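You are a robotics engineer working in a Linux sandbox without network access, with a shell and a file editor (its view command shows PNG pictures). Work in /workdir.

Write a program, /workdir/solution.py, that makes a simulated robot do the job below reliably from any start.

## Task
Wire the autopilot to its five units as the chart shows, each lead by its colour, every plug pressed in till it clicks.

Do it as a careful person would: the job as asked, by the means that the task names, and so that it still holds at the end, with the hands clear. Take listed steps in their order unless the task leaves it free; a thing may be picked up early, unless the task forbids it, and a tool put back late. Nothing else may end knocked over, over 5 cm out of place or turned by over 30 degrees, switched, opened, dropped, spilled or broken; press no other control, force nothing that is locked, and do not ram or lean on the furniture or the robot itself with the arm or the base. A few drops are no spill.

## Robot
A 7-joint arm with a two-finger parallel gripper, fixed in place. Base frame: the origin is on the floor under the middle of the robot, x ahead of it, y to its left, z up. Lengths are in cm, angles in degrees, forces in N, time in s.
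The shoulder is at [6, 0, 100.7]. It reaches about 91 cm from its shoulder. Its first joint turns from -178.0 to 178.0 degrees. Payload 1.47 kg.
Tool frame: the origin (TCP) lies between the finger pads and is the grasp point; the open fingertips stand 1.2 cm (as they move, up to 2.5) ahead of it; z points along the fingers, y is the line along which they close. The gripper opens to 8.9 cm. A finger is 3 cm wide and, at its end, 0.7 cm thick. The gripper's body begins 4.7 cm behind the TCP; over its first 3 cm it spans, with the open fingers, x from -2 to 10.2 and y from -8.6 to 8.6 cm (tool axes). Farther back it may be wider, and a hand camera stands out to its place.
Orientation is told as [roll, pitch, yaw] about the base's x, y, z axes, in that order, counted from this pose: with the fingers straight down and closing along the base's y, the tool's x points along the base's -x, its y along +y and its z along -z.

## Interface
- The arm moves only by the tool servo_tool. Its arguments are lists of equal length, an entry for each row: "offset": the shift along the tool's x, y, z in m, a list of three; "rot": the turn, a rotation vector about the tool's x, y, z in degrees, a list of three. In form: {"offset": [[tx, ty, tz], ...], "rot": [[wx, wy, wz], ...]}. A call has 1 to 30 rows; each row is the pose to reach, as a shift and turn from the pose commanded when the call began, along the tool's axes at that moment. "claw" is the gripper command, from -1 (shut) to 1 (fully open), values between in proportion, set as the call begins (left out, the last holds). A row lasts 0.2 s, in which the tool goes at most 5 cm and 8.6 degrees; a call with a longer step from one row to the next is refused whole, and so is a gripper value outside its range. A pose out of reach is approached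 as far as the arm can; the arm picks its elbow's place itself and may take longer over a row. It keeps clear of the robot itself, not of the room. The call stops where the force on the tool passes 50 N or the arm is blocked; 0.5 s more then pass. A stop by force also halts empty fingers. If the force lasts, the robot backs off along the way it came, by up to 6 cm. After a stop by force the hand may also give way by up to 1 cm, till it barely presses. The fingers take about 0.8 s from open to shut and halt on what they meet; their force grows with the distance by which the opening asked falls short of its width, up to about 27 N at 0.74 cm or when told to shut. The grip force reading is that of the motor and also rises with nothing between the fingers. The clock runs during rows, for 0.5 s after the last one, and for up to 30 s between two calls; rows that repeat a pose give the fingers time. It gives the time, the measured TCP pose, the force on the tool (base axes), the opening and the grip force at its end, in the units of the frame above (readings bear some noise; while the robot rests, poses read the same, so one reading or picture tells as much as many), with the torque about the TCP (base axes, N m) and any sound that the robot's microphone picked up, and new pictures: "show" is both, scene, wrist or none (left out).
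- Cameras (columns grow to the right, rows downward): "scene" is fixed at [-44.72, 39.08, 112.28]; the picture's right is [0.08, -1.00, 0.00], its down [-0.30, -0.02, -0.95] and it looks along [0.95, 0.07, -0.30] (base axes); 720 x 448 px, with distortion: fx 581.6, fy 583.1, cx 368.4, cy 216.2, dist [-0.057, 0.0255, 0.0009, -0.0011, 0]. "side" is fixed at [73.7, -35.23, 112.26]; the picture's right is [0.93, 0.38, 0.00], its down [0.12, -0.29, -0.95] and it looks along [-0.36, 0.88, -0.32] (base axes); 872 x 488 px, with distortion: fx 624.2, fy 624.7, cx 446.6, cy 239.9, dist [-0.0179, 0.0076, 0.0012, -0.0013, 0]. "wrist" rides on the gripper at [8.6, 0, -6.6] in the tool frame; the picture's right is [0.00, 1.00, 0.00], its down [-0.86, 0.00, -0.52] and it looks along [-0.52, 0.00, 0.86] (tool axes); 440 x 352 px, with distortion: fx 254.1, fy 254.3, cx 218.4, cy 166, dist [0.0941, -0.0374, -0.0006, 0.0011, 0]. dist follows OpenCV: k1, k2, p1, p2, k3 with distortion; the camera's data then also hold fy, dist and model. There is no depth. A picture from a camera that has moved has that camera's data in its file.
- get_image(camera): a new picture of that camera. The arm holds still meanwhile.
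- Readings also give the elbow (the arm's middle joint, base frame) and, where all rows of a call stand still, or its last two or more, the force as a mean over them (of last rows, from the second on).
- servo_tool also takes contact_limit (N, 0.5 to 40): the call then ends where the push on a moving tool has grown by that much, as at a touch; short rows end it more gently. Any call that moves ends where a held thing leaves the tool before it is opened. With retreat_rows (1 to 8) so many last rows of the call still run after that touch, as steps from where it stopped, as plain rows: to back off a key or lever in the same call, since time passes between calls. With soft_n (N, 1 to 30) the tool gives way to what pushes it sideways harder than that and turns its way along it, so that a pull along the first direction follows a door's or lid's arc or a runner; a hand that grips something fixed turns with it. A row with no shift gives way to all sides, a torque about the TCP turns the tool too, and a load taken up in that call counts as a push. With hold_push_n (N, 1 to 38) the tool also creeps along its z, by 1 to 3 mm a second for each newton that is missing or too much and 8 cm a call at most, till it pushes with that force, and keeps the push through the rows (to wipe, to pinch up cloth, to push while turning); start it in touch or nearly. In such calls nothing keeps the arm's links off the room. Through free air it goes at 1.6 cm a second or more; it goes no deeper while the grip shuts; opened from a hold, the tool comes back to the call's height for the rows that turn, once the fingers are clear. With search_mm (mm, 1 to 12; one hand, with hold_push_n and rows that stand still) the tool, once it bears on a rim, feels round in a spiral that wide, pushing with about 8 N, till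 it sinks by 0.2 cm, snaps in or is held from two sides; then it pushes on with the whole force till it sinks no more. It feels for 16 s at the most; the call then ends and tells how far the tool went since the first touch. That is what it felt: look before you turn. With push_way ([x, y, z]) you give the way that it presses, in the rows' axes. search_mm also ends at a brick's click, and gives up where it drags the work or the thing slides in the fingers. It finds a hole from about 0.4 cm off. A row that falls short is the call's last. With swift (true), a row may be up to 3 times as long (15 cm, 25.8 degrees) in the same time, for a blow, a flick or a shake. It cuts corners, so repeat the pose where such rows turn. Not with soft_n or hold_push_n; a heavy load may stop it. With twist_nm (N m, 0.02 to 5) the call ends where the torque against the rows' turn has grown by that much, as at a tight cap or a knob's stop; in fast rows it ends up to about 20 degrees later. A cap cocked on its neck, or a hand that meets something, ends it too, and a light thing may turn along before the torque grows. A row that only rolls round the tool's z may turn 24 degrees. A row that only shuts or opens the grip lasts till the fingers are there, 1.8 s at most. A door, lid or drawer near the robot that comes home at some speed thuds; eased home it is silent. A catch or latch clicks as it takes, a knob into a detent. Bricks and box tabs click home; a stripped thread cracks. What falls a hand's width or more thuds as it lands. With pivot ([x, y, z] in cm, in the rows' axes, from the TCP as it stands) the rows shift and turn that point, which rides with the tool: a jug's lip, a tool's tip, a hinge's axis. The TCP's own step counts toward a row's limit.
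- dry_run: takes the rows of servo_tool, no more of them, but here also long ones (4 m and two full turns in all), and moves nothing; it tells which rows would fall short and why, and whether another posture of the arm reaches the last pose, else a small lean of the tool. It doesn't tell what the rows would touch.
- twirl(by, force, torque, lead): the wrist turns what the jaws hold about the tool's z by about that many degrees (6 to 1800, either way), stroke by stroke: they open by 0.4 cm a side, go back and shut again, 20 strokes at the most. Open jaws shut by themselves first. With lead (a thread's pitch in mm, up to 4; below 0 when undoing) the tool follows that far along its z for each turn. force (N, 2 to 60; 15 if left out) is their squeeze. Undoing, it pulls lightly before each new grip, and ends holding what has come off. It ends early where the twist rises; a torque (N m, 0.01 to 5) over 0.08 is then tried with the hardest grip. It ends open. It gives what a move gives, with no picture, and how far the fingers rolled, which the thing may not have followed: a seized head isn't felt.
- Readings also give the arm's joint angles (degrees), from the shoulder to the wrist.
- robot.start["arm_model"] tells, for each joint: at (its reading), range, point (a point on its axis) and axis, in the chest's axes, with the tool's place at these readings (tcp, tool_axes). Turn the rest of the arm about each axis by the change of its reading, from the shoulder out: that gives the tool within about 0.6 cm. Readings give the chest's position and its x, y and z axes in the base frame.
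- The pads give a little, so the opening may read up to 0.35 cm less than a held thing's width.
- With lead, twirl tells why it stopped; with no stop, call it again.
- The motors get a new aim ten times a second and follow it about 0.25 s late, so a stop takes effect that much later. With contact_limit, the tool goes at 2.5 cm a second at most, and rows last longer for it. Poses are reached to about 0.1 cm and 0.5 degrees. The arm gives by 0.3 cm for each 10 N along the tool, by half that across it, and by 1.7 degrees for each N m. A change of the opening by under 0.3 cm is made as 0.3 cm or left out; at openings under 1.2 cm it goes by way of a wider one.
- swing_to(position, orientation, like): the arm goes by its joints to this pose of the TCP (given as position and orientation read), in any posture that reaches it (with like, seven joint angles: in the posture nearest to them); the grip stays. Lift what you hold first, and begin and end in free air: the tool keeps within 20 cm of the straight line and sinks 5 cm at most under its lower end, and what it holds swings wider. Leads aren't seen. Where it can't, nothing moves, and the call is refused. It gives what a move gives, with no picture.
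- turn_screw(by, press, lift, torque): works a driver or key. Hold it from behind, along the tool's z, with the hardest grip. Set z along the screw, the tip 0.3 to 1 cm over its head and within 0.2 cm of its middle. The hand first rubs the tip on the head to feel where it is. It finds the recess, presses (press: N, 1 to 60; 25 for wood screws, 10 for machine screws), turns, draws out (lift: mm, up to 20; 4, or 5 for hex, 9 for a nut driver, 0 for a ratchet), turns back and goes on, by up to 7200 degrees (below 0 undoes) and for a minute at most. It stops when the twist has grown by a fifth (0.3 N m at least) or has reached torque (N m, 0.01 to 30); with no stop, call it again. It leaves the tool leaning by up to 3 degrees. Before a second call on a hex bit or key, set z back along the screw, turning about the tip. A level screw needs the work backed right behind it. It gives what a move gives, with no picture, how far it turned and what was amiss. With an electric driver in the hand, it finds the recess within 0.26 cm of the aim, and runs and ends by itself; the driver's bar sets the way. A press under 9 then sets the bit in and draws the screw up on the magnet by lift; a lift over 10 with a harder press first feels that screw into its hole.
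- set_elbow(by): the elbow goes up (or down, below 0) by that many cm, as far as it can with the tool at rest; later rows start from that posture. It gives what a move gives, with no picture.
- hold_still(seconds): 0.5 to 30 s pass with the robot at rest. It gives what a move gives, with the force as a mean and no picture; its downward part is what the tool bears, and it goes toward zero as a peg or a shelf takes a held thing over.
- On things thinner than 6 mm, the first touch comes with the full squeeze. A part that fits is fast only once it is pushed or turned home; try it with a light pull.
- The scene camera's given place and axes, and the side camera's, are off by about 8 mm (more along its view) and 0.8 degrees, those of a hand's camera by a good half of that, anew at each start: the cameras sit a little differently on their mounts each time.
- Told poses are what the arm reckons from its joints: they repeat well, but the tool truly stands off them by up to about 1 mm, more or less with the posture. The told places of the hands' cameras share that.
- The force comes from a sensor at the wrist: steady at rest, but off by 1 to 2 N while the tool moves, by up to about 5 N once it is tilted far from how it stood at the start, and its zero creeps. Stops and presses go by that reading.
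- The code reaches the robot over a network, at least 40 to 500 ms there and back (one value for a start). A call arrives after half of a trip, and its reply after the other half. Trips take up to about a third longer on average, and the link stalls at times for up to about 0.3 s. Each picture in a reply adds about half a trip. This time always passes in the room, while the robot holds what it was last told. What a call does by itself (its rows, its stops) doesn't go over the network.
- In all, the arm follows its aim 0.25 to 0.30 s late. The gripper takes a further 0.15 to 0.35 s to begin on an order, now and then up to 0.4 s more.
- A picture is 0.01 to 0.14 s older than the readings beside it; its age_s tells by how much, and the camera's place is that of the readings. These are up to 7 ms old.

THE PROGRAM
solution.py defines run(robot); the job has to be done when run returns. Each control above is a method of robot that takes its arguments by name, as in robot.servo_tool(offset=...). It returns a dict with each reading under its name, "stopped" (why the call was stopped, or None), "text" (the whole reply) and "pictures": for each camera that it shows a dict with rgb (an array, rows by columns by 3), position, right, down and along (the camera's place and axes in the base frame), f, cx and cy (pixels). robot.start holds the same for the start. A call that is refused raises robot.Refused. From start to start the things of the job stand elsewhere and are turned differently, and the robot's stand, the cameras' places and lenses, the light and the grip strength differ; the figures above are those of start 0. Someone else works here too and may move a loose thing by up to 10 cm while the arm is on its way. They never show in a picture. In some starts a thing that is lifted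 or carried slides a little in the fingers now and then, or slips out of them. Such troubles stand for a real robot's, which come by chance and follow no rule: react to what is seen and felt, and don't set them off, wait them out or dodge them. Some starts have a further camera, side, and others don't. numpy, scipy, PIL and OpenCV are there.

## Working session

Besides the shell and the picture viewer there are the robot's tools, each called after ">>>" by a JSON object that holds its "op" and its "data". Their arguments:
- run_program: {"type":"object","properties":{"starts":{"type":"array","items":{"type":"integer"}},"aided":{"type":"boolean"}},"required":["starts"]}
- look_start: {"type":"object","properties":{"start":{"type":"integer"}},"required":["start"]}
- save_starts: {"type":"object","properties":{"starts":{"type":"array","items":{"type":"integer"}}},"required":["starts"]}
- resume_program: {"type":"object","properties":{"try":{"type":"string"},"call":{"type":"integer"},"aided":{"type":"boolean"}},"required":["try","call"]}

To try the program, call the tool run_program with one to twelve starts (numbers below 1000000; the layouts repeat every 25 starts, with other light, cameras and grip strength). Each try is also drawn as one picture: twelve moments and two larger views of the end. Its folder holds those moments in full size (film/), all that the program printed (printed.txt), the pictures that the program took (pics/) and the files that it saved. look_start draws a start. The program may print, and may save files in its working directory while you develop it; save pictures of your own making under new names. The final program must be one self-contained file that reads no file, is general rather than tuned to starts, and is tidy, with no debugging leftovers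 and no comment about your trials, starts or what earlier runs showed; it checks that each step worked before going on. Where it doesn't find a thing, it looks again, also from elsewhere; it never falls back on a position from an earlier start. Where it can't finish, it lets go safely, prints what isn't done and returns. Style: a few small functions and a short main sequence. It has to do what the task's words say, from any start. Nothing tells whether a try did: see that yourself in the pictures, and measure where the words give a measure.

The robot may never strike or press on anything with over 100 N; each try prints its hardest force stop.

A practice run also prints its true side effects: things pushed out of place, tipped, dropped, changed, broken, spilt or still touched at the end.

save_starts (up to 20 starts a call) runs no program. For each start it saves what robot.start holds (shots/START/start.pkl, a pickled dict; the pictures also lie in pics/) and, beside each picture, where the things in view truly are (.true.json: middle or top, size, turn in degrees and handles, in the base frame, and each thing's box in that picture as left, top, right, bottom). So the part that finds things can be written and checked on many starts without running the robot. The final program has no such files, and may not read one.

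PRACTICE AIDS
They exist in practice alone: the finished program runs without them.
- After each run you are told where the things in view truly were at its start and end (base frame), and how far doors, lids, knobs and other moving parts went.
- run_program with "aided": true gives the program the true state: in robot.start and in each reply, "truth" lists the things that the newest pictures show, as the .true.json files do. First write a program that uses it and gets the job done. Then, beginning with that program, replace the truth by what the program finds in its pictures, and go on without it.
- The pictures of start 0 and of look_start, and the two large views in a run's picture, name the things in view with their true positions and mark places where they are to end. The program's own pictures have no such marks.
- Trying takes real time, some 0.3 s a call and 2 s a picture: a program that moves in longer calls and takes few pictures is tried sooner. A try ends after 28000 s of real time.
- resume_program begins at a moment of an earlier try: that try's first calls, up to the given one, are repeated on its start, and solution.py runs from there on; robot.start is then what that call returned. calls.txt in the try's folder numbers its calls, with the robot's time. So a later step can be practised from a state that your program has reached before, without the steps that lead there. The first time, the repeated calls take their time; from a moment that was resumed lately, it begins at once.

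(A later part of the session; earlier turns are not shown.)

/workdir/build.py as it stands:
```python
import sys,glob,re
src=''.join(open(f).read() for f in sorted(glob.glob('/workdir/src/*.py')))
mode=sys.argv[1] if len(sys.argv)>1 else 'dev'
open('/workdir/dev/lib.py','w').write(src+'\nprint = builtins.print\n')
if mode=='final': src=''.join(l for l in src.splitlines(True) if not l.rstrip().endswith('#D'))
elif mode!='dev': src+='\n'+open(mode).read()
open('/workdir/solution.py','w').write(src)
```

```bash
cd /workdir && cat src/g_plan.py; cat sm.sh; cat dev/t55.py; cat dev/off.py
```

```text
# ---------------------------------------------------------------- choosing grips and ways

# plug: its pose as it lies; held: its pose in the tool's frame once gripped, y along the closing line;
# across: its size between the pads; bend: the side, along that y, to which its cord curves.
Grip = namedtuple('Grip', 'cost plug tool held opening across bend')
# The slopes at which a plug is gripped for plugging, by the camera's side: that of its cord, or of its pin.
SLOPES = {-1: (14, 19, 23, 28, 35, 43), 1: (55, 50, 60, 45)}


def fouling(cords, tool, width):
    """About how many cm of cord lie where the fingers go, and how many in the bulk of the hand."""
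    local = carry(inv(tool), cords)
    local = local[norm(local - (0, 0, -5)) < 14]
    balls = hand_balls(width)
    balls = balls[balls[:, 3] > 0]
    fingers = (abs(local - (0, 0, .3)) < (1.6, width / 2 + .9, 2.3)).all(1)
    return np.array([fingers.sum(), (norm(local[:, None] - balls[:, :3]) < balls[:, 3]).any(1).sum()]) / 45


def plug_in_hand(slope, camera_side, depth):
    """A plug's pose in the tool's frame. slope: the fingers' angle off its normal, toward its pin;
    depth: how far the pads' lowest corner reaches past its axis. The pads end just behind its face."""
    cos, sin = np.cos(np.radians(slope)), np.sin(np.radians(slope))
    tool = aimed((0, 0, 0), (-cos, 0, sin), camera_side * np.array([sin, 0, cos]))
    corners = carry(tool, [(-1.5, 0, TIP), (1.5, 0, TIP)])
    tool[:3, 3] = -depth - corners[:, 0].min(), 0, -FACE_CLEAR - corners[:, 2].max()
    return inv(tool)


def contact(slope, depth):
    """How much of the plug's length the pads bear on."""
    corner, tan = FACE_CLEAR + 3 * np.cos(np.radians(slope)), np.tan(np.radians(abs(slope) + .1))
    return min(corner + depth * tan, 2.3) - max(corner - depth / tan, FACE_CLEAR)


def grip_frames(link, plug):
    """The ways to set the closing line across a plug: the plug's frame turned so, and its size between the pads."""
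    wide, thick = link.body
    if thick:
        frames = [(plug @ turn(z=roll), thick if roll % 180 else wide) for roll in range(0, 360, 90)]
    else:
        frames = [(aimed(plug[:3, 3], plug[:3, 2], NEARLY_UP) @ turn(z=roll), wide) for roll in range(0, 360, 20)]
    return frames if plug[2, 2] < STANDING else [max(frames, key=lambda f: f[0][2, 0])]


def squared(tool, plug):
    """A plug's pose in the tool's frame once the jaws have centred and squared it."""
    local = inv(tool) @ plug
    x, _, z, middle = (local @ pose(-UP * BODY / 2))[:3].T * (1, 0, 1)
    return aimed(middle + unit(z) * BODY / 2, z, x)


def grips(world, link, plug, loosely=False):
    """The grips on a plug that the hand has room for. loosely: also those that are only fit to move it."""
    own = carry(inv(plug), world.leads[link])
    cords = np.vstack([world.cords(link), world.leads[link][(norm(own[:, :2]) > 1.4) | (abs(own[:, 2] + 3) > 4.5)]])
    shapes = [(slope, side, 0, 0) for side in SLOPES for slope in SLOPES[side]]
    if loosely:
        shapes = list(product((-40, -20, 0, 20, 40), (1, -1), (0, -18, 18, -33, 33), (0, -16, 16)))
    depths = np.arange(1.3, -.2 if loosely else .42, -.04)
    way_in = np.array([pose(-back * UP) for back in np.linspace(.3, APPROACH, 12)])
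    for (slope, camera_side, skew, roll), (frame, across) in product(shapes, grip_frames(link, plug)):
        level = frame if plug[2, 2] < STANDING else aimed(plug[:3, 3], plug[:3, 2], UP)
        slanted = level @ pose(-UP * BODY / 2) @ turn(x=skew) @ turn(z=roll) @ pose(UP * BODY / 2)
        tools = slanted @ [pose((-depth, 0, 0)) for depth in depths] @ inv(plug_in_hand(slope, camera_side, 0))
        bend, found = np.clip(carry(inv(level), np.vstack([plug[:3, 3], world.leads[link]]))[:, 1].mean(), -1, 1), []
        for spare in (1.4, .7):
            opening = np.hypot(*link.body) + spare + abs(skew) / 25
            fits = np.flatnonzero(world.hand_room(tools, opening) > .04)
            fit = next((i for i in fits[::2] if world.hand_room(tools[i] @ way_in, opening).min() > .02), None)
            if fit is None:
                continue
            tool, depth = tools[fit], depths[fit]
            cost = (fouling(cords, tool, opening) @ (6, .5) + 1.4 - spare + (abs(skew) + abs(roll)) / 10
                    + 6 * excess(1.3 - contact(slope, max(depth, .3))) + excess(5 * (.55 - depth))
                    + sum(8 * excess(1 - norm(carry(old, -8 * UP) - carry(tool, -8 * UP)) / 5) for old in world.failed))
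            found.append(Grip(cost, frame, tool, squared(tool, level), opening, across, bend))
        if found:
            grip = min(found, key=lambda grip: grip.cost)
            if (cost := grip.cost + world.ease(grip.tool)) < 50:
                yield grip._replace(cost=cost)


def seatings(world, link, end, held, across):
    """The tool's poses with the held plug home in its socket, each with its cost, the best first."""
    leans = range(-120, 121, 15) if not link.body[1] else (0, 180) if across == link.body[0] else (90, 270)
    cords, found = world.cords(link), []
    for lean in leans:
        tool = world.home(link, end, lean) @ inv(held)
        way = np.array([tool, tool @ pose((0, 0, -APPROACH)), raised(tool, 6)])
        if world.hand_room(way, across + RELEASE).min() > 0:
            cost = world.ease(tool) + fouling(cords, tool, across + RELEASE) @ (2, .6) + excess(abs(lean) / 90)
            found.append((cost, tool))
    return sorted((seat for seat in found if seat[0] < 30), key=lambda seat: seat[0])


def usual_holds(world, link, end):
    """For each side of the camera, the first hold with which the hand has room at this socket."""
    holds = [[plug_in_hand(slope, side, .5) for slope in SLOPES[side]] for side in SLOPES]
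    return [next((held for held in some if seatings(world, link, end, held, link.body[0])), some[0]) for some in holds]


def resting_places(world, link, end, plugs, costs):
    """Of some poses on the table, those where a plug can be gripped well for this socket, each with its cost,
    the best first. Those over a case are laid on its top."""
    around = carry(np.array(plugs), grid([0], (-3, 0, 3), (2, -1, -3.5)))
    ground = world.ground(around)
    around[..., 2] += ground
    local = carry(inv(world.board), around)
    cords = world.cords(link)
    cords = cKDTree(np.vstack([cords[world.height(cords) < 8], SHOULDER]))
    among_cases = (abs(local[..., 0]).min(1) < 17) * np.where(ground.max(1) > 1, 5, 12)
    costs = (np.array(costs) + excess(2.6 - cords.query(around)[0].min(1)) + among_cases
             + excess(3.5 - world.gap(around + 3 * UP).min(1)) + 40 * np.ptp(ground, axis=1)
             + 9 * excess(-6 - local[..., 1].min(1)) + excess(abs(local[..., 0]).max(1) - 35))
    holds, found = usual_holds(world, link, end), []
    for index in np.argsort(costs)[:100]:
        plug = raised(plugs[index], ground[index].max())
        tools = plug @ inv(holds)
        ease = [world.ease(tool) for tool in tools] + 30 * excess(-world.hand_room(tools, 3.5))
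        found.append((costs[index] + min(ease.min() + 2, ease.mean()), plug))
    return sorted((place for place in found if place[0] < 40), key=lambda place: place[0])


def places_round(world, link, end):
    """Where the loose plug may lie, pointing away, while the other is in this socket."""
    socket = world.socket(link, end)
    socket[2] = world.board[2, 3] + .6
    ways = [(heading(world.front + angle), far) for angle in range(0, 360, 10) for far in (9, 13, 16, 19)]
    return resting_places(world, link, 1 - end, [aimed(socket + far * way, way, UP) for way, far in ways],
                          [((far - 15.5) / 4) ** 2 for _, far in ways])


def places_near(world, link, plug, distance):
    """Where a plug that is hard to reach may be laid instead: about this far off, and not by the lead's other plug."""
    yaw = np.degrees(np.arctan2(plug[1, 2], plug[0, 2]))
    middle = np.array([*plug[:2, 3], world.board[2, 3] + .6])
    moves = grid(*[np.arange(-21, 22, 3)] * 2, (-80, -55, -30, 0, 30, 55, 80))
    plugs = [aimed(middle + (x, y, 0), heading(yaw + twist), UP) for x, y, twist in moves]
    faces, backs = np.moveaxis(carry(np.array(plugs), [0 * UP, -17 * UP]), 1, 0)
    costs = np.hypot(.15 * (norm(moves[:, :2]) - distance), .03 * moves[:, 2]) + excess(distance - norm(moves[:, :2]))
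    costs += .3 * excess(norm((backs - SHOULDER)[:, :2]) - 56)
    for other in world.loose_places(link):
        costs += 2 * excess(5.5 - norm(faces - other)) * (norm(other - plug[:3, 3]) > 1.1)
    return resting_places(world, link, 0, plugs, costs)


def bringing(grip, tool, place):
    """The pose, turned as this one, that has the held plug at a place."""
    return pose(place - (tool @ grip.held)[:3, 3]) @ tool


def ways_by_landing(world, link, grip, seat, places):
    """The stops for a lead's first plug, each with its cost: the lead is hung over a place, the other plug is
    set down there, and the lead is drawn on to the socket. It lands best on the side to which its cord curves."""
    plug = seat @ grip.held
    side = grip.bend * plug[:3, 1]
    for (cost, place), tool in product(places, (seat, aimed((0, 0, 0), -UP, np.cross(UP, seat[:3, 1])))):
        if fouling(carry(place, grid((0, 1.4), (-2, 0, 2), (0, -2, -4))), seat, grip.across + RELEASE).any():
            continue
        steep = -(tool @ grip.held)[2, 2]
        landing = place[:3, 3] + DRAG * (place[:3, 3] - plug[:3, 3]) * (1, 1, 0)
        hanging = 1.8 * side - 3.3 * (1 + np.sqrt(abs(1 - steep ** 2))) * plug[:3, 0] - (29.4 - 8.6 * steep) * UP
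        touch = bringing(grip, tool, landing - hanging)
        lifted = between(raised(grip.tool, 10), raised(touch, 3))
        lifted = lifted[len(lifted) // 2]
        lifted[2, 3] = touch[2, 3] + 2
        stops = [raised(grip.tool, 10), lifted, raised(touch, 3), raised(touch, -1.5), raised(seat, 6)]
        cost += snagging(world, link, np.linspace(landing, plug[:3, 3] + 8 * UP, 20))
        yield cost + 10 * excess(.3 - side @ place[:3, 2]), stops, place[:3, 3]


def snagging(world, link, points):
    """How much of the other leads is near these points, which the lead's cord will sweep."""
    cords = world.cords(link)
    return (cKDTree(points).query(cords[world.height(cords) > 2.5])[0] < 1.2).sum() / 45


def ways_on_tether(world, link, end, grip, seat):
    """The stops for a lead's second plug, round the seated one in front, behind or above, each with its cost."""
    anchor, plug = world.socket(link, 1 - end) + (BODY + RELIEF) * UP, seat @ grip.held
    middle = ((grip.tool @ grip.held)[:3, 3] + plug[:3, 3]) / 2
    if norm(middle - plug[:3, 3]) < .6:
        yield 0, [], None
    droop = 3 * (grip.held[0, 2] > 0)  # with the camera on the pin's side, the slack hangs toward the socket
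    for aside, height, cost in ((8, 13, droop), (-6, 14, droop + 2), (0, 17, droop + 3)):
        via = middle + aside * heading(world.front) + (height - world.height(middle)) * UP
        stops = [raised(grip.tool, height / 2), bringing(grip, seat, via), raised(seat, height - 6)]
        tails = carry(np.array(through([grip.tool] + stops)) @ grip.held, [-UP * (BODY + RELIEF)])[:, 0]
        yield cost + snagging(world, link, np.linspace(tails, anchor, 16).reshape(-1, 3)), stops, None


def winding(world, link, grip, tools):
    """How much a way strains a lead that is seated at one end: by going far, or by turning the hand into its cord."""
    if not world.seats(link):
        return 0
    plugs = np.array([grip.tool] + tools) @ grip.held
    away = carry(plugs, [-UP * (BODY + RELIEF)])[:, 0] - carry(world.seats(link)[0], -UP * (BODY + RELIEF))
    ahead = plugs[:, :3, 0] + plugs[:, :3, 2]
    angle = np.degrees(np.unwrap(np.angle((ahead @ (1, 1j, 0)) / (away @ (1, 1j, 0)))))
    if angle[0] * np.sign(grip.bend) > 130:
        angle -= 360 * np.sign(grip.bend)
    length = norm(away) + abs(angle) / 50
    WIND[:] = abs(angle).max().round(), angle[[0, -1]].round(), length.max().round()  #D
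    return (excess((abs(angle).max() - max(abs(angle[0]), 110)) / 13)
            + 3 * excess(length.max() - max(length[0] + 1, TETHER)))
WIND = []  #D


def best_run(world, link, plan, start):
    """The postures that take the hand through a plan, and their cost; None if there is no clear way."""
    grip, runs = plan.grip, []
    for long_way in (False, True):
        cost = winding(world, link, grip, through([grip.tool] + plan.stops, long_way)) + long_way
        tools = through((approach(grip) if start is None else []) + [grip.tool] + plan.stops, long_way)
        if cost < 40 and world.hand_room(np.array(tools), grip.across).min() > -.15:
            run = postures_along(world, tools, start)
            if run:
                runs.append((run[0], cost + run[1] / 3))
        if runs and runs[0][1] < 4:
            break
    return min(runs, key=lambda run: run[1], default=None)


def approach(grip):
    """The stops from high over a plug down to its grip."""
    ready = grip.tool @ pose((0, 0, -APPROACH))
    inward = unit(SHOULDER - ready[:3, 3]) * (1, 1, 0) * np.clip(norm(SHOULDER - ready[:3, 3]) - 68, 0, 6)
    return [pose(11 * UP + inward) @ ready @ pose((0, 0, -3)), ready]


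# stops: the way on from the grip; rest: where a loose plug will then lie; run: the postures on the way.
Plan = namedtuple('Plan', 'cost grip stops rest run')


def best_plan(world, link, options, start):
    """The best of the most promising plans for which the arm has a way.
    start: the arm's posture if it holds the plug already."""
    plans = []
    for plan in sorted((option for option in options if option.cost < 100), key=lambda option: option.cost)[:60]:
        if len(plans) >= 5 and (len(plans) == 12 or min(other.cost for other in plans) < plan.cost + 8):
            break
        if run := best_run(world, link, plan, start):
            plans.append(plan._replace(cost=plan.cost + run[1], run=run[0]))
    return min(plans, key=lambda plan: plan.cost, default=None)


def best_grips(world, link, plugs, loosely=False):
    return sorted((grip for plug in plugs for grip in grips(world, link, plug, loosely)), key=lambda grip: grip.cost)


def cord_pieces(world, link):
    """Frames like a plug's on the plainest pieces of the cord that lie a little way off the loose plugs."""
    lead, pieces = world.leads[link], []
    for point in lead[abs(cKDTree(world.loose_places(link)).query(lead)[0] - 8) < 2.5]:
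        near = lead[norm(lead - point) < 2]
        if len(near) > 20 and all(norm(point - carry(piece, -1.8 * UP)) > 2 for _, piece in pieces):
            spread, axes = np.linalg.eigh(np.cov(near.T))
            pieces.append((spread[1] / spread[2], aimed(near.mean(0) + 1.8 * axes[:, 2], axes[:, 2], NEARLY_UP)))
    return [piece for _, piece in sorted(pieces, key=lambda piece: piece[0])[:3]]


def plan_plugging(world, link, candidates, start=None):
    """The best way to bring a plug over the lead's next socket with one of these grips."""
    end, options = world.open_end(link), []
    places = [] if world.seats(link) else places_round(world, link, end)[:8:2]
    for grip in candidates:
        for seat_cost, seat in seatings(world, link, end, grip.held, grip.across)[:3]:
            ways = ways_on_tether(world, link, end, grip, seat) if world.seats(link) else \
                ways_by_landing(world, link, grip, seat, places)
            options += [Plan(grip.cost + seat_cost + cost, grip, stops + [raised(seat, HOVER + link.pin)], rest, None)
                        for cost, stops, rest in ways]
    return best_plan(world, link, options, start)


def way_to_rest(world, grip, place):
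    """The stops that lay the held plug down at a place."""
    tools = np.array([raised(place @ inv(grip.held), lift) for lift in np.arange(.05, 3, .1)])
    ends = grip.tool, tools[np.argmax(world.hand_room(tools, grip.opening) > .08)]
    height = world.ground(np.linspace(ends[0][:3, 3], ends[1][:3, 3], 20)).max() + 6
    return [raised(tool, max(height - world.height(tool[:3, 3]), 2)) for tool in ends] + [ends[1]]


def plan_moving(world, link, candidates, start=None, distance=0):
    """The best way to lay a plug where it is easier to grip, with one of these grips."""
    options, places = [], {}
    for grip in candidates:
        key = grip.plug.tobytes()
        if key not in places:
            places[key] = places_round(world, link, 1 - world.open_end(link)) if world.seats(link) else \
                places_near(world, link, grip.plug, distance)
        for cost, place in places[key][:15]:
            stops = way_to_rest(world, grip, place)
            cost += grip.cost + world.ease(stops[-1]) + 50 * (world.hand_room(np.array(stops), grip.opening).min() < 0)
            options.append(Plan(cost, grip, stops, place[:3, 3], None))
    return best_plan(world, link, options, start)
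#!/bin/bash
for d in /workdir/runs/$1_start*; do echo "== $(basename $d) $(tail -2 $d/dbg.txt | tr '\n' ' ') plans $(grep -c ' plan ' $d/dbg.txt)"; awk '/ plan /{p=substr($1,1,1) $2} /TROUBLE|HEARD|UNSEATED|LIFTED|HOLE|UNPLUG|FORCE|jammed|rise stopped|refused|BYFEEL|TEASE|Traceback|Error|Stopped/{k=($1=="TROUBLE")? $3" "$4" "$5" "$6 : ($1=="HEARD"||$1=="UNSEATED")? $1" "$2 : $1; c[p":"k]++} END{for(k in c) print k" x"c[k]}' $d/dbg.txt | sort | tr '\n' ';'; echo; done
from off import *
import os,sys
from multiprocessing import Pool
def one(d):
    a,w,V=loadrun(d); out=[]
    if d<'047': a.tint=plate_colour(w.board,[v for v in V if v.tag==''][1:-1])
    sets=[];cur=[]
    for v in V:
        if v.tag=='inspect': cur.append(v)
        elif cur: sets.append(cur); cur=[]
    if cur: sets.append(cur)
    for n,vs in enumerate(sets):
        for li,L in enumerate(LINKS):
            for end in (0,1):
                home=w.home(L,end); s=home[:3,3]+UP*(BODY-L.pin)/2
                T=sorted([t for v in vs for t in v.truth if t['name']==w.colour[L]+' plug'],key=lambda t:norm(t['centre']-s))
                if not T or norm(T[0]['centre']-s)>1.3: continue
                near=[v for v in showing(vs,w,L,end) if norm(v.camera[:3,3]-home[:3,3])<36]
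                o=Outline(near,w.colour[L],L,home[:3,3]+UP*BODY/2)
                if len(o.windows)<2: continue
                p=o.fit(home,np.array([.3,.3,.3,.3,.3,3])); m=carry(p,-UP*BODY/2)-carry(home,-UP*BODY/2)
                lifts=np.arange(-.2,1,.02); e=ndimage.gaussian_filter1d(np.mean([foot_edges(v,L,home,lifts) for v in near],0),2)
                out.append((d,n,li,end,T[0]['centre'][2]-s[2],T[0]['tilt'],np.degrees(np.arccos(min(1,-p[2,2]))),m[2],norm(m[:2]),o.match(p),o.match(home),lifts[e.argmax()],len(o.windows)))
    return out
R=[os.path.basename(d) for d in sorted(glob.glob('/workdir/runs/04[568]_*'))]
with Pool(4) as p: out=sum(p.map(one,R),[])
pickle.dump(out,open('t55.pkl','wb'))
A=np.array([o[2:] for o in out])
for li in range(5):
  for end in (0,1):
    B=A[(A[:,0]==li)&(A[:,1]==end)&(A[:,2]<.13)&(A[:,3]<5)]
    f=lambda k:np.percentile(B[:,k],[3,50,97,100]).round(2)
    print('bygrw'[li],end,len(B),'tilt',f(4).round(),'lift',f(5),'side',f(6),'match',f(7),'foot',f(9))
for o in out:
    if o[4]>=.13 or o[5]>=5: print(o[0],o[1],'bygrw'[o[2]],o[3],np.array(o[4:]).round(2))
from lib import *
import glob
class FA:
    zero=np.zeros(7); drift=Arm.drift; reply={'joint angles':np.zeros(7)}; mount_fix=np.eye(4)
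def loadrun(d):
    D=pickle.load(open(f'/workdir/runs/{d}/log.pkl','rb')); a=FA(); a.mount_fix=D['fix']; a.tint=D['tint']; a.zero=D.get('zero',np.zeros(7)); a.width=8.87; V=[]
    for l in D['log']:
        a.reply={'joint angles':l.get('joints',np.zeros(7))}; a.tool=l['tool']; a.width=l['width']; v=View(l['pic'],a); v.tag=l['tag']; v.truth=l['truth']; V.append(v)
    w=World(D['board']); w.chart=D.get('chart'); w.colour={L:c for L,c in zip(LINKS,('blue','yellow','green','red','white'))}
    return a,w,V
def mont(ims,nc,fn='/workdir/dev/v.png'):
    ims=[np.ascontiguousarray(i) for i in ims]
    while len(ims)%nc: ims.append(np.zeros_like(ims[0]))
    cv2.imwrite(fn,np.vstack([np.hstack(ims[i:i+nc]) for i in range(0,len(ims),nc)])[...,::-1])
R14=[f'014_start{s}' for s in (101,103,105,108,110,111,113,115,116,119,121,124)]
RGB={'blue':(40,80,255),'yellow':(220,190,0),'green':(0,170,60),'red':(230,30,30),'white':(120,120,120)}
def draw(w,k=9,extra=()):
    top=np.full((int(42*k),int(100*k),3),255,np.uint8); side=np.full((int(22*k),int(100*k),3),255,np.uint8)
    T=lambda p:(int((p[0]+50)*k),int((28-p[1])*k)); S=lambda p:(int((p[0]+50)*k),int((21-p[2])*k))
    for x0,x1,y0,y1,h in CASES: cv2.rectangle(top,T((x0,y0)),T((x1,y1)),(0,0,0)); cv2.rectangle(side,S((x0,0,0)),S((x1,0,h)),(0,0,0))
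    c=carry(inv(w.board)@w.chart,[(-21,0,0),(21,0,0)]); cv2.line(top,T(c[0]),T(c[1]),(0,0,0),2)
    for L in LINKS:
        for p in carry(inv(w.board),w.leads[L]): cv2.circle(top,T(p),1,RGB[w.colour[L]],-1); cv2.circle(side,S(p),1,RGB[w.colour[L]],-1)
        for pl in w.loose[L]:
            a,b=carry(inv(w.board)@pl,[(0,0,-2.6),(0,0,1)]); cv2.arrowedLine(top,T(a),T(b),(255,0,255),1); cv2.arrowedLine(side,S(a),S(b),(255,0,255),1)
    for p in extra: p=carry(inv(w.board),p); cv2.circle(top,T(p),2,(0,200,200),-1); cv2.circle(side,S(p),2,(0,200,200),-1)
    return np.vstack([top,side])
def restore(w,s):
    w.seated={(LINKS[i],e) for i,e in s['seated']}; w.leads={L:np.float64(p) for L,p in zip(LINKS,s['leads'])}; w.loose={L:list(p) for L,p in zip(LINKS,s['loose'])}
def logof(d): return pickle.load(open(f'/workdir/runs/{d}/log.pkl','rb'))['log']
def tiles(vs,L,colour,plugs,mid,half=35,k=4):
    ims=[]
    for v in vs:
        u=v.pixels(mid).astype(int).clip(0,(439,351))
        for src in (v.rgb,np.repeat(v.mask(colour)[...,None]*255,3,2).astype(np.uint8)):
            im=cv2.resize(np.pad(src,((half,half),(half,half),(0,0)))[u[1]:u[1]+2*half,u[0]:u[0]+2*half],None,fx=k,fy=k,interpolation=cv2.INTER_CUBIC)
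            for P,c in zip(plugs,((255,0,255),(0,255,255),(255,128,0))):
                for part in plug_parts(L,L.body[0]):
                    h=cv2.convexHull(np.float32((v.pixels(carry(P,part))-u+half+.5)*k)); cv2.polylines(im,[h.astype(np.int32)],True,c,1)
            ims.append(im)
    return ims
def world_at(s):
    w=World(s['board']); w.chart=s['chart']; w.colour=dict(zip(LINKS,('blue','yellow','green','red','white'))); restore(w,s['state']); return w,LINKS[s['li']]
```

```bash
cd /workdir && python3 build.py && cd dev && sed -i "s#runs/04\[568\]_\*#runs/05[45]_*#" t55.py && nproc && time python3 t55.py; cd ..; ./sm.sh 055; ./sm.sh 054
```

```text
2
b 0 25 tilt [1. 1. 5. 8.] lift [-0.11  0.01  0.07  0.07] side [0.03 0.08 0.16 0.22] match [0.73 0.84 0.89 0.89] foot [0.03 0.08 0.11 0.12]
b 1 27 tilt [ 1.  4. 12. 12.] lift [-0.11  0.02  0.15  0.18] side [0.04 0.1  0.21 0.25] match [0.61 0.7  0.84 0.84] foot [-0.09  0.06  0.15  0.2 ]
y 0 25 tilt [0. 1. 3. 4.] lift [-0.05  0.01  0.13  0.14] side [0.01 0.07 0.12 0.13] match [0.73 0.83 0.9  0.91] foot [0.01 0.06 0.08 0.08]
y 1 24 tilt [1. 2. 6. 6.] lift [0.19 0.28 0.36 0.36] side [0.07 0.11 0.17 0.19] match [0.49 0.57 0.64 0.65] foot [-0.2  -0.02  0.05  0.08]
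g 0 26 tilt [0. 2. 4. 6.] lift [0.04 0.16 0.34 0.35] side [0.01 0.03 0.08 0.08] match [0.63 0.81 0.89 0.91] foot [-0.02  0.01  0.14  0.16]
g 1 23 tilt [ 4.  9. 20. 24.] lift [-0.03  0.49  0.98  1.02] side [0.07 0.18 0.32 0.41] match [0.25 0.37 0.48 0.49] foot [-0.01  0.04  0.06  0.06]
r 0 26 tilt [0. 1. 2. 2.] lift [-0.11 -0.07 -0.02  0.  ] side [0.02 0.04 0.07 0.07] match [0.89 0.94 0.95 0.95] foot [0.01 0.04 0.08 0.1 ]
r 1 27 tilt [0. 1. 3. 4.] lift [0.08 0.12 0.15 0.15] side [0.03 0.06 0.1  0.13] match [0.81 0.87 0.9  0.9 ] foot [0.02 0.04 0.06 0.06]
w 0 26 tilt [1. 2. 4. 4.] lift [0.14 0.3  0.46 0.49] side [0.1  0.16 0.26 0.37] match [0.44 0.51 0.55 0.56] foot [-0.02 -0.    0.04  0.04]
w 1 25 tilt [ 6. 12. 22. 24.] lift [0.   0.17 0.69 0.77] side [0.09 0.16 0.26 0.27] match [0.32 0.37 0.42 0.43] foot [-0.03 -0.    0.05  0.08]
054_start319 0 w 1 [ 0.16  1.   15.13  0.27  0.18  0.45  0.41  0.2   8.  ]
055_start327 0 w 0 [0.15 1.   2.49 0.42 0.18 0.52 0.46 0.16 5.  ]
055_start341 0 w 1 [ 0.2   1.   27.16  0.68  0.12  0.37  0.32  0.22  8.  ]
055_start346 0 r 0 [0.2  3.   2.93 0.14 0.09 0.95 0.88 0.24 5.  ]
055_start348 2 y 0 [ 0.62 42.   30.98  0.54  1.53  0.84  0.06  0.26  6.  ]
055_start348 3 b 0 [0.82 9.   6.9  0.87 0.19 0.86 0.38 0.24 5.  ]
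== 055_start325 All five leads are wired. t 1973.5  plans 19
b0:HEARD pop x1;b0:HOLE x1;b1:HOLE x1;b1:UNPLUG x1;y0:is in the way x1;
== 055_start327 All five leads are wired. t 1747.2  plans 13
g1:HOLE x1;w0:HOLE x1;w1:HOLE x1;w1:plug did not click x2;w1:rise x8;y0:BYFEEL x1;y0:refused x1;
== 055_start330 All five leads are wired. t 1609.6  plans 16
b1:jammed x2;g0:HOLE x1;w0:HOLE x1;w1:BYFEEL x4;w1:refused x2;y0:HEARD pop x1;y1:UNPLUG x1;y1:jammed x2;y1:plug is out of x2;
== 055_start332 All five leads are wired. t 1504.1  plans 12
y1:plug did not click x1;
== 055_start333 All five leads are wired. t 1444.1  plans 12
b1:BYFEEL x1;b1:refused x1;y1:plug did not click x1;
== 055_start337 All five leads are wired. t 1804.2  plans 12
b0:HOLE x1;g0:HOLE x1;g1:plug did not click x2;w1:HOLE x1;
== 055_start341 Not wired: HEIGHT t 5665.9  plans 44
b1:HEARD pop x2;g0:FORCE x1;g0:HEARD pop x1;g0:HEARD thud x5;g0:HOLE x1;g0:LIFTED x1;g0:TEASE x3;g0:UNPLUG x1;g0:arm was stopped: the x3;g0:grip missed the plug x11;g0:is in the way x1;g0:plug did not click x9;g0:plug is not where x1;g0:rise x4;w1:HEARD pop x1;w1:HOLE x1;w1:LIFTED x2;w1:UNPLUG x2;w1:plug did not click x1;
== 055_start342 All five leads are wired. t 1568.1  plans 11
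r0:HOLE x1;
== 055_start343 All five leads are wired. t 1554.0  plans 12
b1:plug is not where x1;w0:HOLE x1;
== 055_start346 All five leads are wired. t 1791.8  plans 15
b0:UNPLUG x1;b0:grip missed the plug x1;b0:jammed x2;b1:BYFEEL x17;b1:refused x5;r0:HEARD pop x1;r1:BYFEEL x1;r1:HEARD pop x1;r1:UNSEATED b0 x1;r1:plug did not click x1;r1:refused x1;w1:HOLE x1;w1:LIFTED x1;
== 055_start347 All five leads are wired. t 1468.9  plans 13
b0:HOLE x1;
== 055_start348 Not wired: GPS t 5344.7  plans 48
b0:HEARD pop x2;b0:arm was stopped: the x1;b0:plug did not click x1;b0:plug is not where x1;b1:HEARD pop x3;b1:HOLE x7;b1:UNPLUG x2;b1:UNSEATED y0 x1;b1:UNSEATED y1 x1;b1:grip missed the plug x2;b1:is in the way x2;b1:jammed x2;b1:plug did not click x1;b1:plug is not where x2;w1:LIFTED x1;w1:UNPLUG x1;y0:HEARD pop x4;y0:grip missed the plug x1;y0:jammed x4;y0:plug did not click x2;y1:BYFEEL x2;y1:FORCE x2;y1:LIFTED x1;y1:UNPLUG x3;y1:grip missed the plug x5;y1:is in the way x2;y1:plug is out of x2;y1:refused x2;
== 054_start304 All five leads are wired. t 2007.7  plans 14
g1:HOLE x1;w1:plug did not click x2;
== 054_start306 All five leads are wired. t 1231.6  plans 11
b0:HOLE x1;g1:HOLE x1;y0:FORCE x1;y0:HEARD thud x1;
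== 054_start311 All five leads are wired. t 3680.9  plans 37
b1:BYFEEL x1;b1:refused x1;g0:HOLE x1;g0:TEASE x1;g0:grip missed the plug x2;g0:is in the way x1;g0:plug did not click x1;g1:HEARD pop x1;g1:HOLE x2;g1:UNSEATED g0 x1;g1:plug did not click x3;y0:BYFEEL x1;y0:HEARD pop x3;y0:HEARD thud x1;y0:plug did not click x2;y0:refused x1;y1:UNPLUG x3;y1:grip missed the plug x1;y1:is in the way x11;y1:jammed x3;
== 054_start313 All five leads are wired. t 1501.0  plans 12
b1:jammed x2;
== 054_start314 All five leads are wired. t 1770.6  plans 14
g0:HEARD thud x1;g0:HOLE x1;g0:arm was stopped: the x1;r0:arm was stopped: the x1;r1:BYFEEL x4;r1:refused x4;
== 054_start319 All five leads are wired. t 1628.0  plans 13
w1:HEARD pop x1;w1:LIFTED x1;w1:UNPLUG x1;w1:plug did not click x1;
real	3m51.706s
user	7m26.429s
sys	0m6.092s
```

```bash
cd /workdir && cut -c1-170 runs/055_start341/dbg.txt | sed -n 1,200p | grep -v '^   ready\|^   wind\|^   grip' | head -90
```

```text
board 8 0.08 [153.55 150.57 131.72] [49.1  23.56 73.03] [-0.   -0.03 -0.04 -0.04 -0.04 -0.    0.01]
board 16 0.09 [153.55 150.57 131.72] [49.09 23.59 73.  ] [ 0.   -0.04 -0.   -0.01 -0.04 -0.03  0.01]
yellow 0 plan c25 g6 a60B b-1 w1.7 at[-17  17] y8 dip-0 roll0 rest[ 0 -1] y94 move none t 148.5 n 27
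   then c24 g6 a60B b-1 w1.7 at[-17  17] y8 dip-0 roll0 rest[ 0 -1] y83
   hover 1.71 true[ 0.06 -0.06  0.08] tilt 0 vs 0
   felt [ 0.14 -0.58]
   press 22 True [-0.15 -0.07 -0.69] 0.11
yellow 1 plan c18 g5 a19A b1 w1.7 at[-1  2] y-117 dip0 roll-0 move none t 264.4 n 34
   then c17 g5 a19A b1 w1.7 at[-2  2] y-121 dip0 roll-0
   hover 1.68 true[ 0.14 -0.02  0.03] tilt 1 vs 0
   felt [ 0.01 -0.73]
   press 22 True [-0.12 -0.07 -0.63] 0.07
blue 0 plan c12 g4 a60B b1 w1.7 at[-27   6] y2 dip0 roll0 rest[-31  14] y-70 move none t 368.5 n 41
   then c11 g4 a60B b1 w1.7 at[-27   6] y1 dip-0 roll0 rest[-31  14] y-163
   hover 1.71 true[ 0.04 -0.06  0.16] tilt 0 vs 0
   felt [ 0.12 -0.16]
   press 22 True [-0.11 -0.09 -0.69] 0.07
blue 1 plan c18 g9 a60B b-1 w1.7 at[-29  13] y175 dip0 roll-0 move none t 478.1 n 48
   then c17 g9 a60B b-1 w1.7 at[-29  13] y174 dip0 roll-0
   hover 1.71 true[ 0.04 -0.02  0.06] tilt 1 vs 0
   felt [ 0.11 -0.18]
   press 22 True [-0.05 -0.11 -0.68] 0.08
green 0 plan none move c8 g0 a-0B b1 w1.2 at[26  4] y-160 dip-0 roll-0 rest[24  2] y120 t 573.4 n 55
   put c8 g0 a-0B b1 w1.2 at[26  4] y-161 dip-0 roll-0 rest[24  2] y119
   laid [-0.02  0.03  0.06]
green 0 plan c12 g4 a55B b-1 w1.2 at[25  9] y135 dip-0 roll-0 rest[34  5] y95 move none t 651.6 n 61
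   then c12 g4 a55B b-1 w1.2 at[25  9] y135 dip-0 roll-0 rest[34  5] y-38
   hover 1.11 true[ 0.03 -0.01  0.23] tilt 1 vs 0
   felt [ 0.13 -0.69]
   press 22 False [-0.19 -0.09 -0.68] 0.1
   press 25 False [-0.13 -0.14 -0.87] 0.29
   press 28 False [ 0.06 -0.06 -0.94] 0.36
   felt [ 0.13 -0.69 -0.69 -0.69 -0.69 -0.06 -0.07 -0.08 -0.87]
   press 22 False [ 0.03 -0.05 -0.48] 0.24
   press 25 False [ 0.06 -0.19 -0.32] 0.08
   press 28 False [ 0.07 -0.19 -0.42] 0.18
   felt [ 0.13 -0.69 -0.69 -0.69 -0.69 -0.06 -0.07 -0.08 -0.87]
   failed true[-0.23 -0.08 -0.49] tilt 2 vs 2
  TROUBLE the plug did not click t 830.6
HEIGHT: the plug did not click
green 0 plan c17 g1 a60B b1 w1.2 at[31  5] y-12 dip10 roll0 rest[29 13] y9 move none t 864.5 n 69
   then c16 g1 a60B b1 w1.2 at[31  5] y-12 dip10 roll-0 rest[29 13] y-97
   hover 1.17 true[ 0.21 -0.08 -0.75] tilt 9 vs 0
   felt [-0.92]
   failed true[ 0.17 -0.02 -0.98] tilt 13 vs 3
  TROUBLE the plug did not click t 926.9
HEIGHT: the plug did not click
   put c7 g1 a60B b1 w1.2 at[31  5] y-12 dip10 roll-0 rest[31  5] y18
   laid [0.02 0.02 0.  ]
green 0 plan c33 g10 a23A b1 w1.2 at[30  5] y-62 dip21 roll0 rest[31 14] y-31 move none t 977.3 n 77
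   blocked [ 0.01  0.21 -0.46]
  TROUBLE something is in the way of the fingers t 1004.0
HEIGHT: something is in the way of the fingers
green 0 plan none move c10 g5 a-20B b1 w1.2 at[31  5] y-58 dip-0 roll0 rest[25  3] y-3 t 1040.9 n 83
   put c10 g5 a-20B b1 w1.2 at[31  5] y-61 dip-0 roll0 rest[25  3] y-6
   laid [-0.02 -0.01 -0.02]
green 0 plan c29 g7 a19A b1 w1.2 at[24  0] y-61 dip0 roll0 rest[29 13] y-72 move none t 1121.7 n 89
  TROUBLE the grip missed the plug t 1156.5
HEIGHT: the grip missed the plug
green 0 plan c30 g7 a19A b1 w1.2 at[24 -1] y-86 dip0 roll0 rest[34  5] y-72 move none t 1195.3 n 95
   then c29 g7 a19A b1 w1.2 at[24 -1] y-86 dip0 roll0 rest[34  5] y-69
   hover 1.11 true[ 0.49 -0.03 -0.93] tilt 18 vs 1
   felt [-0.72]
   failed true[ 0.49 -0.02 -0.91] tilt 17 vs 0
  TROUBLE the plug did not click t 1269.0
HEIGHT: the plug did not click
   put c15 g7 a19A b1 w1.2 at[24 -1] y-86 dip0 roll0 rest[24  4] y-6
   laid [ 0.04 -0.08  0.02]
green 0 plan c17 g2 a60B b1 w1.2 at[24  3] y-23 dip37 roll0 rest[29 13] y9 move none t 1324.1 n 103
   then c17 g2 a60B b1 w1.2 at[24  3] y-23 dip37 roll0 rest[29 13] y97
   hover 1.11 true[ 0.21  0.   -1.14] tilt 0 vs 1
   felt [0.57 0.36]
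   press 22 False [-0.06 -0.   -0.1 ] -1.09
   felt [0.57 0.36 0.36 0.36 0.36 0.54 0.35 0.37 0.41 0.41 0.43 0.64 0.51 0.4  0.38 0.4  0.52 0.52 0.49 0.49 0.41 0.46 0.53]
   failed true[ 0.42 -0.1  -1.67] tilt 41 vs 0
  TROUBLE the plug did not click t 1518.9
HEIGHT: the plug did not click
   put c7 g2 a60B b1 w1.2 at[24  3] y-23 dip37 roll0 rest[26  5] y7
   laid [ 0.07 -0.02  0.33]
green 0 plan none move c18 g11 a-0B b0 w1.2 at[20  6] y-83 dip0 roll0 rest[26  4] y-3 t 1570.8 n 111
   put c17 g11 a-0B b0 w1.2 at[20  6] y-83 dip0 roll0 rest[26  4] y-3
   laid [-0.02  0.01 -0.01]
red 0 plan c7 g0 a14A b1 w1.2 at[-26  -3] y-7 dip-0 roll0 rest[-31   6] y-141 move none t 1632.1 n 113
   then c6 g0 a14A b1 w1.2 at[-26  -3] y-7 dip-0 roll0 rest[-31   6] y158
   hover 1.17 true[ 0.01 -0.03  0.01] tilt 2 vs 0
   felt [ 0.   -0.43]
   press 22 True [-0.06 -0.01 -0.7 ] 0.13
red 1 plan c8 g0 a28A b-1 w1.2 at[-28   7] y178 dip20 roll-0 move none t 1734.7 n 120
   then c7 g0 a28A b-1 w1.2 at[-28   6] y179 dip20 roll-0
   hover 1.11 true[0.13 0.03 0.13] tilt 2 vs 0
```

```bash
cd /workdir && for r in 054_start319 055_start341 055_start327; do echo == $r; grep -n -A9 '^white . plan' runs/$r/dbg.txt | grep 'plan\|felt\|press\|hover' | cut -c1-110; done | head -70; echo; cat runs/05[45]_*/dbg.txt | awk '/ plan /{p=substr($1,1,1) $2} /press .. True/{print p, $NF}' | sort | awk '{a[$1]=a[$1]" "$2} END{for(k in a) print k, a[k]}' | sort
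```

```text
== 054_start319
60:white 0 plan c22 g0 a14A b1 w1.2 at[30 -5] y-164 dip0 roll-0 rest[31 -1] y-15 move none t 965.5 n 72
64-   felt [ 0.01 -0.86]
65-   press 22 True [-0.   -0.07 -0.87] 0.34
66:white 1 plan c7 g0 a14A b1 w1.2 at[35  3] y-10 dip0 roll0 move none t 1065.8 n 77
71-   felt [-0.07 -0.21]
72-   press 22 False [-0.06 -0.11 -1.11] -0.15
73-   press 25 False [-0.06 -0.18 -1.22] -0.04
74-   felt [-0.07 -0.21 -0.21 -0.21 -0.21 -0.2  -0.17 -0.21 -0.95]
75-   press 22 False [-0.07 -0.16 -0.55] -0.07
80:white 1 plan c1 g0 a35A b-1 w1.2 at[ 4 -2] y0 dip90 roll0 move none t 1284.8 n 96
85-   felt [-0.53 -0.56 -0.79 -1.03]
86-   press 22 False [ 0.01  0.06 -0.73] -0.17
87-   press 25 False [ 0.09  0.03 -0.7 ] -0.2
88-   press 28 False [ 0.21  0.04 -0.66] -0.24
89-   felt [-0.53 -0.56 -0.79 -1.03 -1.03 -1.03 -1.03 -1.73]
95:white 1 plan c7 g1 a14A b-1 w1.2 at[28 10] y50 dip-0 roll-0 move none t 1444.9 n 101
100-   felt [-0.37 -0.39 -0.39 -0.82]
101-   press 22 True [-0.06 -0.24 -1.08] 0.13
== 055_start341
125:white 0 plan c5 g0 a14A b-1 w1.2 at[25 -3] y-178 dip0 roll-0 rest[25  9] y-84 move none t 1838.5 n 127
129-   hover 1.17 true[0.06 0.07 0.12] tilt 2 vs 0
130-   felt [ 0.06 -0.76]
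131-   press 22 True [-0.05  0.03 -0.78] 0.2
132:white 1 plan c5 g0 a14A b1 w1.2 at[29 10] y20 dip0 roll0 move none t 1946.2 n 134
137-   hover 1.11 true[-0.02 -0.01 -0.08] tilt 1 vs 0
138-   felt [-0.12 -0.96]
139-   press 22 False [-0.02 -0.11 -0.49] -0.07
140-   press 25 True [ 0.04 -0.02 -0.37] -0.19
215:white 1 plan c2 g0 a60B b-1 w1.2 at[ 4 -2] y0 dip90 roll0 move none t 2948.6 n 210
220-   hover 1.17 true[ 0.15 -0.04  0.03] tilt 9 vs 0
221-   felt [ 0.    0.    0.    0.   -0.02 -0.01 -0.01  0.01 -0.01 -0.01 -0.33  0.   -0.03  0.    0.01  0.01 -
226:white 1 plan c7 g0 a14A b-1 w1.2 at[ 9 -1] y-122 dip-3 roll0 move none t 3153.0 n 217
231-   hover 1.17 true[-0.35 -0.03 -0.  ] tilt 2 vs 0
232-   felt [-0.04 -0.02  0.01 -0.02 -0.04 -0.03 -0.05 -0.02 -0.03 -0.02 -0.01 -0.02 -0.01 -0.03 -0.02 -0.88]
233-   press 22 True [ 0.05  0.   -0.77] 0.24
== 055_start327
71:white 0 plan c6 g1 a14A b-1 w1.2 at[29  3] y-166 dip-11 roll-0 rest[31  6] y-44 move none t 1066.2 n 88
75-   hover 1.16 true[-0.39  0.08 -0.08] tilt 10 vs 0
76-   felt [-0.51 -0.95]
77-   press 22 True [ 0.04  0.05 -0.71] -0.25
79:white 1 plan c12 g1 a19A b1 w1.2 at[27  3] y-15 dip9 roll0 move none t 1169.5 n 95
84-   hover 1.12 true[-0.38 -0.01  0.17] tilt 9 vs 0
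85-   felt [ 0.04 -0.26]
86-   press 22 False [-0.01 -0.1  -0.3 ] -0.8
87-   felt [ 0.04 -0.26 -0.26 -0.26 -0.26 -0.   -0.24 -0.54]
92:white 1 plan c6 g0 a60B b-1 w1.2 at[ 4 -3] y-89 dip32 roll0 move none t 1343.7 n 115
97-   hover 1.12 true[ 0.19 -0.02 -0.06] tilt 16 vs 0
98-   felt [-0.18 -0.18 -0.19 -0.17 -0.18 -0.18 -0.18 -0.16 -0.18 -0.19 -0.18 -0.2  -0.19 -0.19 -0.19 -0.2  -0
113:white 1 plan c14 g3 a19A b-1 w1.2 at[33  2] y14 dip-0 roll0 move none t 1566.0 n 123
118-   hover 1.12 true[ 0.06  0.05 -0.15] tilt 4 vs 0
119-   felt [-0.25 -0.98]
120-   press 22 True [ 0.02 -0.14 -0.83] 0.16

b0  -0.05 0.01 0.03 0.04 0.04 0.07 0.07 0.07 0.08 0.08 0.08 0.09 0.1 0.11 0.12 0.13 0.13 0.14 0.15 0.16 0.16 0.28
b1  -0.1 0.0 0.02 0.02 0.02 0.03 0.06 0.06 0.06 0.08 0.08 0.09 0.1 0.1 0.12 0.15 0.16 0.16 0.17 0.17 0.22
g0  0.08 0.14 0.14 0.16 0.16 0.16 0.17 0.17 0.18 0.19 0.19 0.2 0.21 0.23 0.24 0.26 0.32 0.44
g1  0.04 0.07 0.07 0.08 0.11 0.12 0.14 0.16 0.2 0.22 0.24 0.25 0.26 0.27 0.27 0.35 0.35
r0  0.02 0.08 0.08 0.09 0.1 0.12 0.12 0.13 0.13 0.16 0.2 0.24 0.28 0.29 0.31 0.31 0.34 0.37 0.48
r1  -0.0 -0.0 -0.01 -0.01 -0.01 -0.02 -0.06 0.0 0.01 0.01 0.03 0.04 0.04 0.05 0.09 0.14 0.21 0.3
w0  -0.25 0.06 0.11 0.12 0.12 0.15 0.16 0.16 0.17 0.18 0.18 0.2 0.2 0.22 0.32 0.34 0.41 0.42
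w1  -0.14 -0.19 0.04 0.05 0.05 0.06 0.06 0.08 0.09 0.1 0.12 0.13 0.13 0.13 0.16 0.17 0.19 0.2 0.24 0.45
y0  -0.1 0.01 0.02 0.02 0.02 0.04 0.04 0.05 0.06 0.07 0.07 0.08 0.08 0.1 0.1 0.11 0.12 0.13 0.14 0.15 0.15 0.16 0.22 0.32 0.33 0.35
y1  -0.05 0.01 0.05 0.06 0.06 0.07 0.09 0.09 0.1 0.1 0.1 0.12 0.13 0.14 0.16 0.16 0.18 0.19 0.38
```

```bash
cd /workdir && grep -n -B14 -A8 'UNSEATED b0' runs/055_start346/dbg.txt | cut -c1-170; echo ======; grep -n -A22 'LIFTED' runs/055_start348/dbg.txt | head -34 | cut -c1-170; cat dev/mk.py; ls dev/*.py | wc -l
```

```text
84-   BYFEEL 5 0.4
85-   hover 1.12 true[0.1  0.02 0.3 ] tilt 8 vs 0
86-   felt [ 0.26 -0.01]
87-   press 22 False [ 0.03 -0.1  -0.26] -0.48
88-   felt [ 0.26 -0.01 -0.01 -0.01 -0.01  0.21  0.22 -0.06]
89-   press 22 False [ 0.03 -0.07 -0.29] -0.43
90-   felt [ 0.26 -0.01 -0.01 -0.01 -0.01  0.21  0.22 -0.06]
91-   failed true[ 0.17 -0.04  0.25] tilt 7 vs 2
92-  TROUBLE the plug did not click t 975.3
93-PWR: the plug did not click
94-   put c7 g1 a14A b-1 w1.2 at[-29   6] y175 dip0 roll-0 rest[-25   9] y130
95-   wind 68.0 [-34.   0.] 13.0
96-   HEARD pop 988.7
97-   laid [ 0.   -0.02  0.03]
98:  UNSEATED b0 3
99-red 1 plan c11 g3 a28A b-1 w1.2 at[-24   7] y148 dip13 roll-0 move none t 1025.6 n 83
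100-   ready 0.74 0.93 [-0.    0.09 -0.53] true[ 0.04 -0.04  0.8 ] tilt 76 vs 77
101-   grip 1.12 [-0.05  0.05 -0.02] true[ 0.02 -0.02  0.21] tilt 80 vs 77
102-   then c9 g3 a28A b-1 w1.2 at[-24   7] y148 dip13 roll-0
103-   wind 115.0 [ 24. -35.] 18.0
104-   hover 1.12 true[0.07 0.02 0.29] tilt 3 vs 0
105-   felt [ 0.22 -0.16]
106-   press 22 True [ 0.02 -0.14 -0.67] 0.04
======
92:  LIFTED 10 b0 5/0.06 b1 8/0.20 g0 5/0.02 g1 7/0.04 r0 5/0.04 r1 7/0.04 w0 5/-0.00 w1 7/-0.02 y0 6/0.08 y1 10/-0.02 ['b1']
93-  UNPLUG blue 1
94-blue 1 plan c5 g2 a50B b-1 w1.2 at[-4  2] y0 dip90 roll0 move none t 1634.5 n 122
95-   grip 1.24 [ 0.05 -0.11 -0.1 ] true[-0.09  0.11  0.07] tilt 0 vs 0
96-   then c5 g2 a50B b-1 w1.2 at[-4  2] y0 dip90 roll0
97-   wind 13.0 [13. 13.] 12.0
98-   HEARD pop 1664.5
99-   hover 1.27 true[-0.46  0.27  0.66] tilt 8 vs 0
100-   felt [0.66]
101-   failed true[-0.53  0.3   0.66] tilt 8 vs 0
102-  TROUBLE the plug did not click t 1684.7
103-GPS: the plug did not click
104-   put c9 g2 a50B b-1 w1.2 at[-4  2] y0 dip90 roll0 rest[-31  14] y150
105-   wind 58.0 [12. -0.] 16.0
106-   HEARD pop 1696.5
107-   HEARD pop 1698.3
108-   laid [ 0.13 -0.04  0.19]
109-  HOLE y1 1
110-  HOLE y0 1
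111-  HOLE y1 1
112-  HOLE y0 1
113-  HOLE y0 1
114-  UNSEATED y1 4
--
348:  LIFTED 10 b0 5/0.24 b1 8/0.08 g0 5/0.02 g1 7/0.06 r0 5/0.06 r1 7/0.06 w0 5/0.02 w1 7/-0.00 y0 6/0.08 y1 10/-0.00 ['b0']
349-Not wired: GPS
350-t 5344.7
# usage: mk.py RUN n 'python body using arm, world'  -> builds solution.py with the state of that log entry embedded
import sys,pickle,base64,zlib,subprocess,numpy as np
run,n,body=sys.argv[1],int(sys.argv[2]),sys.argv[3]
D=pickle.load(open(f'/workdir/runs/{run}/log.pkl','rb')); st=D['log'][n-1]['state']
S=dict(board=D['board'].tolist(),chart=D['chart'].tolist(),fix=D['fix'].tolist(),tint=D['tint'].tolist(),seated=st['seated'],leads=[np.round(p,2).tolist() for p in st['leads']],loose=[[q.tolist() for q in p] for p in st['loose']])
blob=base64.b64encode(zlib.compress(pickle.dumps(S,2))).decode()
open('/workdir/dev/_res.py','w').write(f'''
def run(robot):
    import base64, zlib
    S=pickle.loads(zlib.decompress(base64.b64decode({blob!r})))
    arm=Arm(robot); world=World(np.array(S['board'])); world.chart=np.array(S['chart']); arm.mount_fix=np.array(S['fix']); arm.tint=np.array(S['tint'])
    world.colour=dict(zip(LINKS,('blue','yellow','green','red','white'))); DBG.extend([world, arm]); LOG.append(dict(pic=None))
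    world.seated={{(LINKS[i],e) for i,e in S['seated']}}; world.leads={{L:np.array(p).reshape(-1,3) for L,p in zip(LINKS,S['leads'])}}; world.loose={{L:[np.array(q) for q in p] for L,p in zip(LINKS,S['loose'])}}
    blue,yellow,green,red,white=LINKS
    try:
'''+''.join('        '+l+'\n' for l in body.split('\n'))+'''    finally:
        LOG[0].update({k:v for k,v in LOG[1].items() if k in ('pic','tool','width','truth','tag')} if len(LOG)>1 else {})
        pickle.dump(dict(log=LOG, board=world.board, chart=world.chart, fix=arm.mount_fix, tint=arm.tint), open('log.pkl', 'wb'))
''')
subprocess.run(['python3','build.py','dev/_res.py'],cwd='/workdir')
l=[l for l in open(f'/workdir/runs/{run}/calls.txt') if 'get_image' in l]
print('call',l[n-1].strip())
93
```

```bash
cd /workdir && for d in runs/04[5-9]_* runs/05*; do [ -f $d/dbg.txt ] && awk -v d=$(basename $d) '/ plan /{p=substr($1,1,1) $2} /press 2[58] /{print d, p, $2, $3, $NF}' $d/dbg.txt; done; grep -h 'HEARD' runs/0[45]*/dbg.txt | awk '{$NF=""; print}' | sort | uniq -c; cat runs/04[5-9]_*/dbg.txt runs/05*/dbg.txt | grep -c 'press 22 True'
```

```text
045_start200 b1 25 True -0.27
045_start200 g1 25 False 0.26
045_start200 g1 28 False 0.23
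045_start205 g1 25 False -0.49
045_start205 w1 25 False -0.24
045_start205 w1 28 True -0.24
045_start207 b1 25 True 0.1
046_start226 y1 25 True 0.29
046_start228 y1 25 True 0.31
046_start229 g0 25 True 0.01
046_start238 y1 25 True -0.13
046_start242 b1 25 True -0.1
046_start244 w1 25 False -0.35
046_start244 w1 28 False -0.47
046_start244 w1 25 False -0.38
046_start244 w1 28 False -0.49
046_start246 y1 25 True 0.26
048_start229 r0 25 True 0.23
048_start250 y0 25 False -0.26
048_start250 y0 28 True 0.03
048_start269 w1 25 False 0.01
048_start272 r1 25 False -0.32
048_start272 r1 28 True -0.41
052_start304 y1 25 True 0.09
052_start313 y1 25 True 0.25
052_start319 w1 25 False -0.09
052_start319 w1 28 True -0.08
052_start319 w1 25 True -0.09
054_start304 y1 25 True 0.1
054_start306 y0 25 True 0.32
054_start306 w1 25 True 0.12
054_start319 y0 25 True 0.35
054_start319 w1 25 False -0.04
054_start319 w1 25 False -0.21
054_start319 w1 28 True -0.14
054_start319 w1 25 False -0.2
054_start319 w1 28 False -0.24
055_start341 g0 25 False 0.29
055_start341 g0 28 False 0.36
055_start341 g0 25 False 0.08
055_start341 g0 28 False 0.18
055_start341 w1 25 True -0.19
055_start346 y0 25 True 0.1
     73 HEARD pop 
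      1 HEARD pop, pop, thud, thud 
      1 HEARD pop, thud 
     30 HEARD thud 
      1 HEARD thud, thud 
639
```

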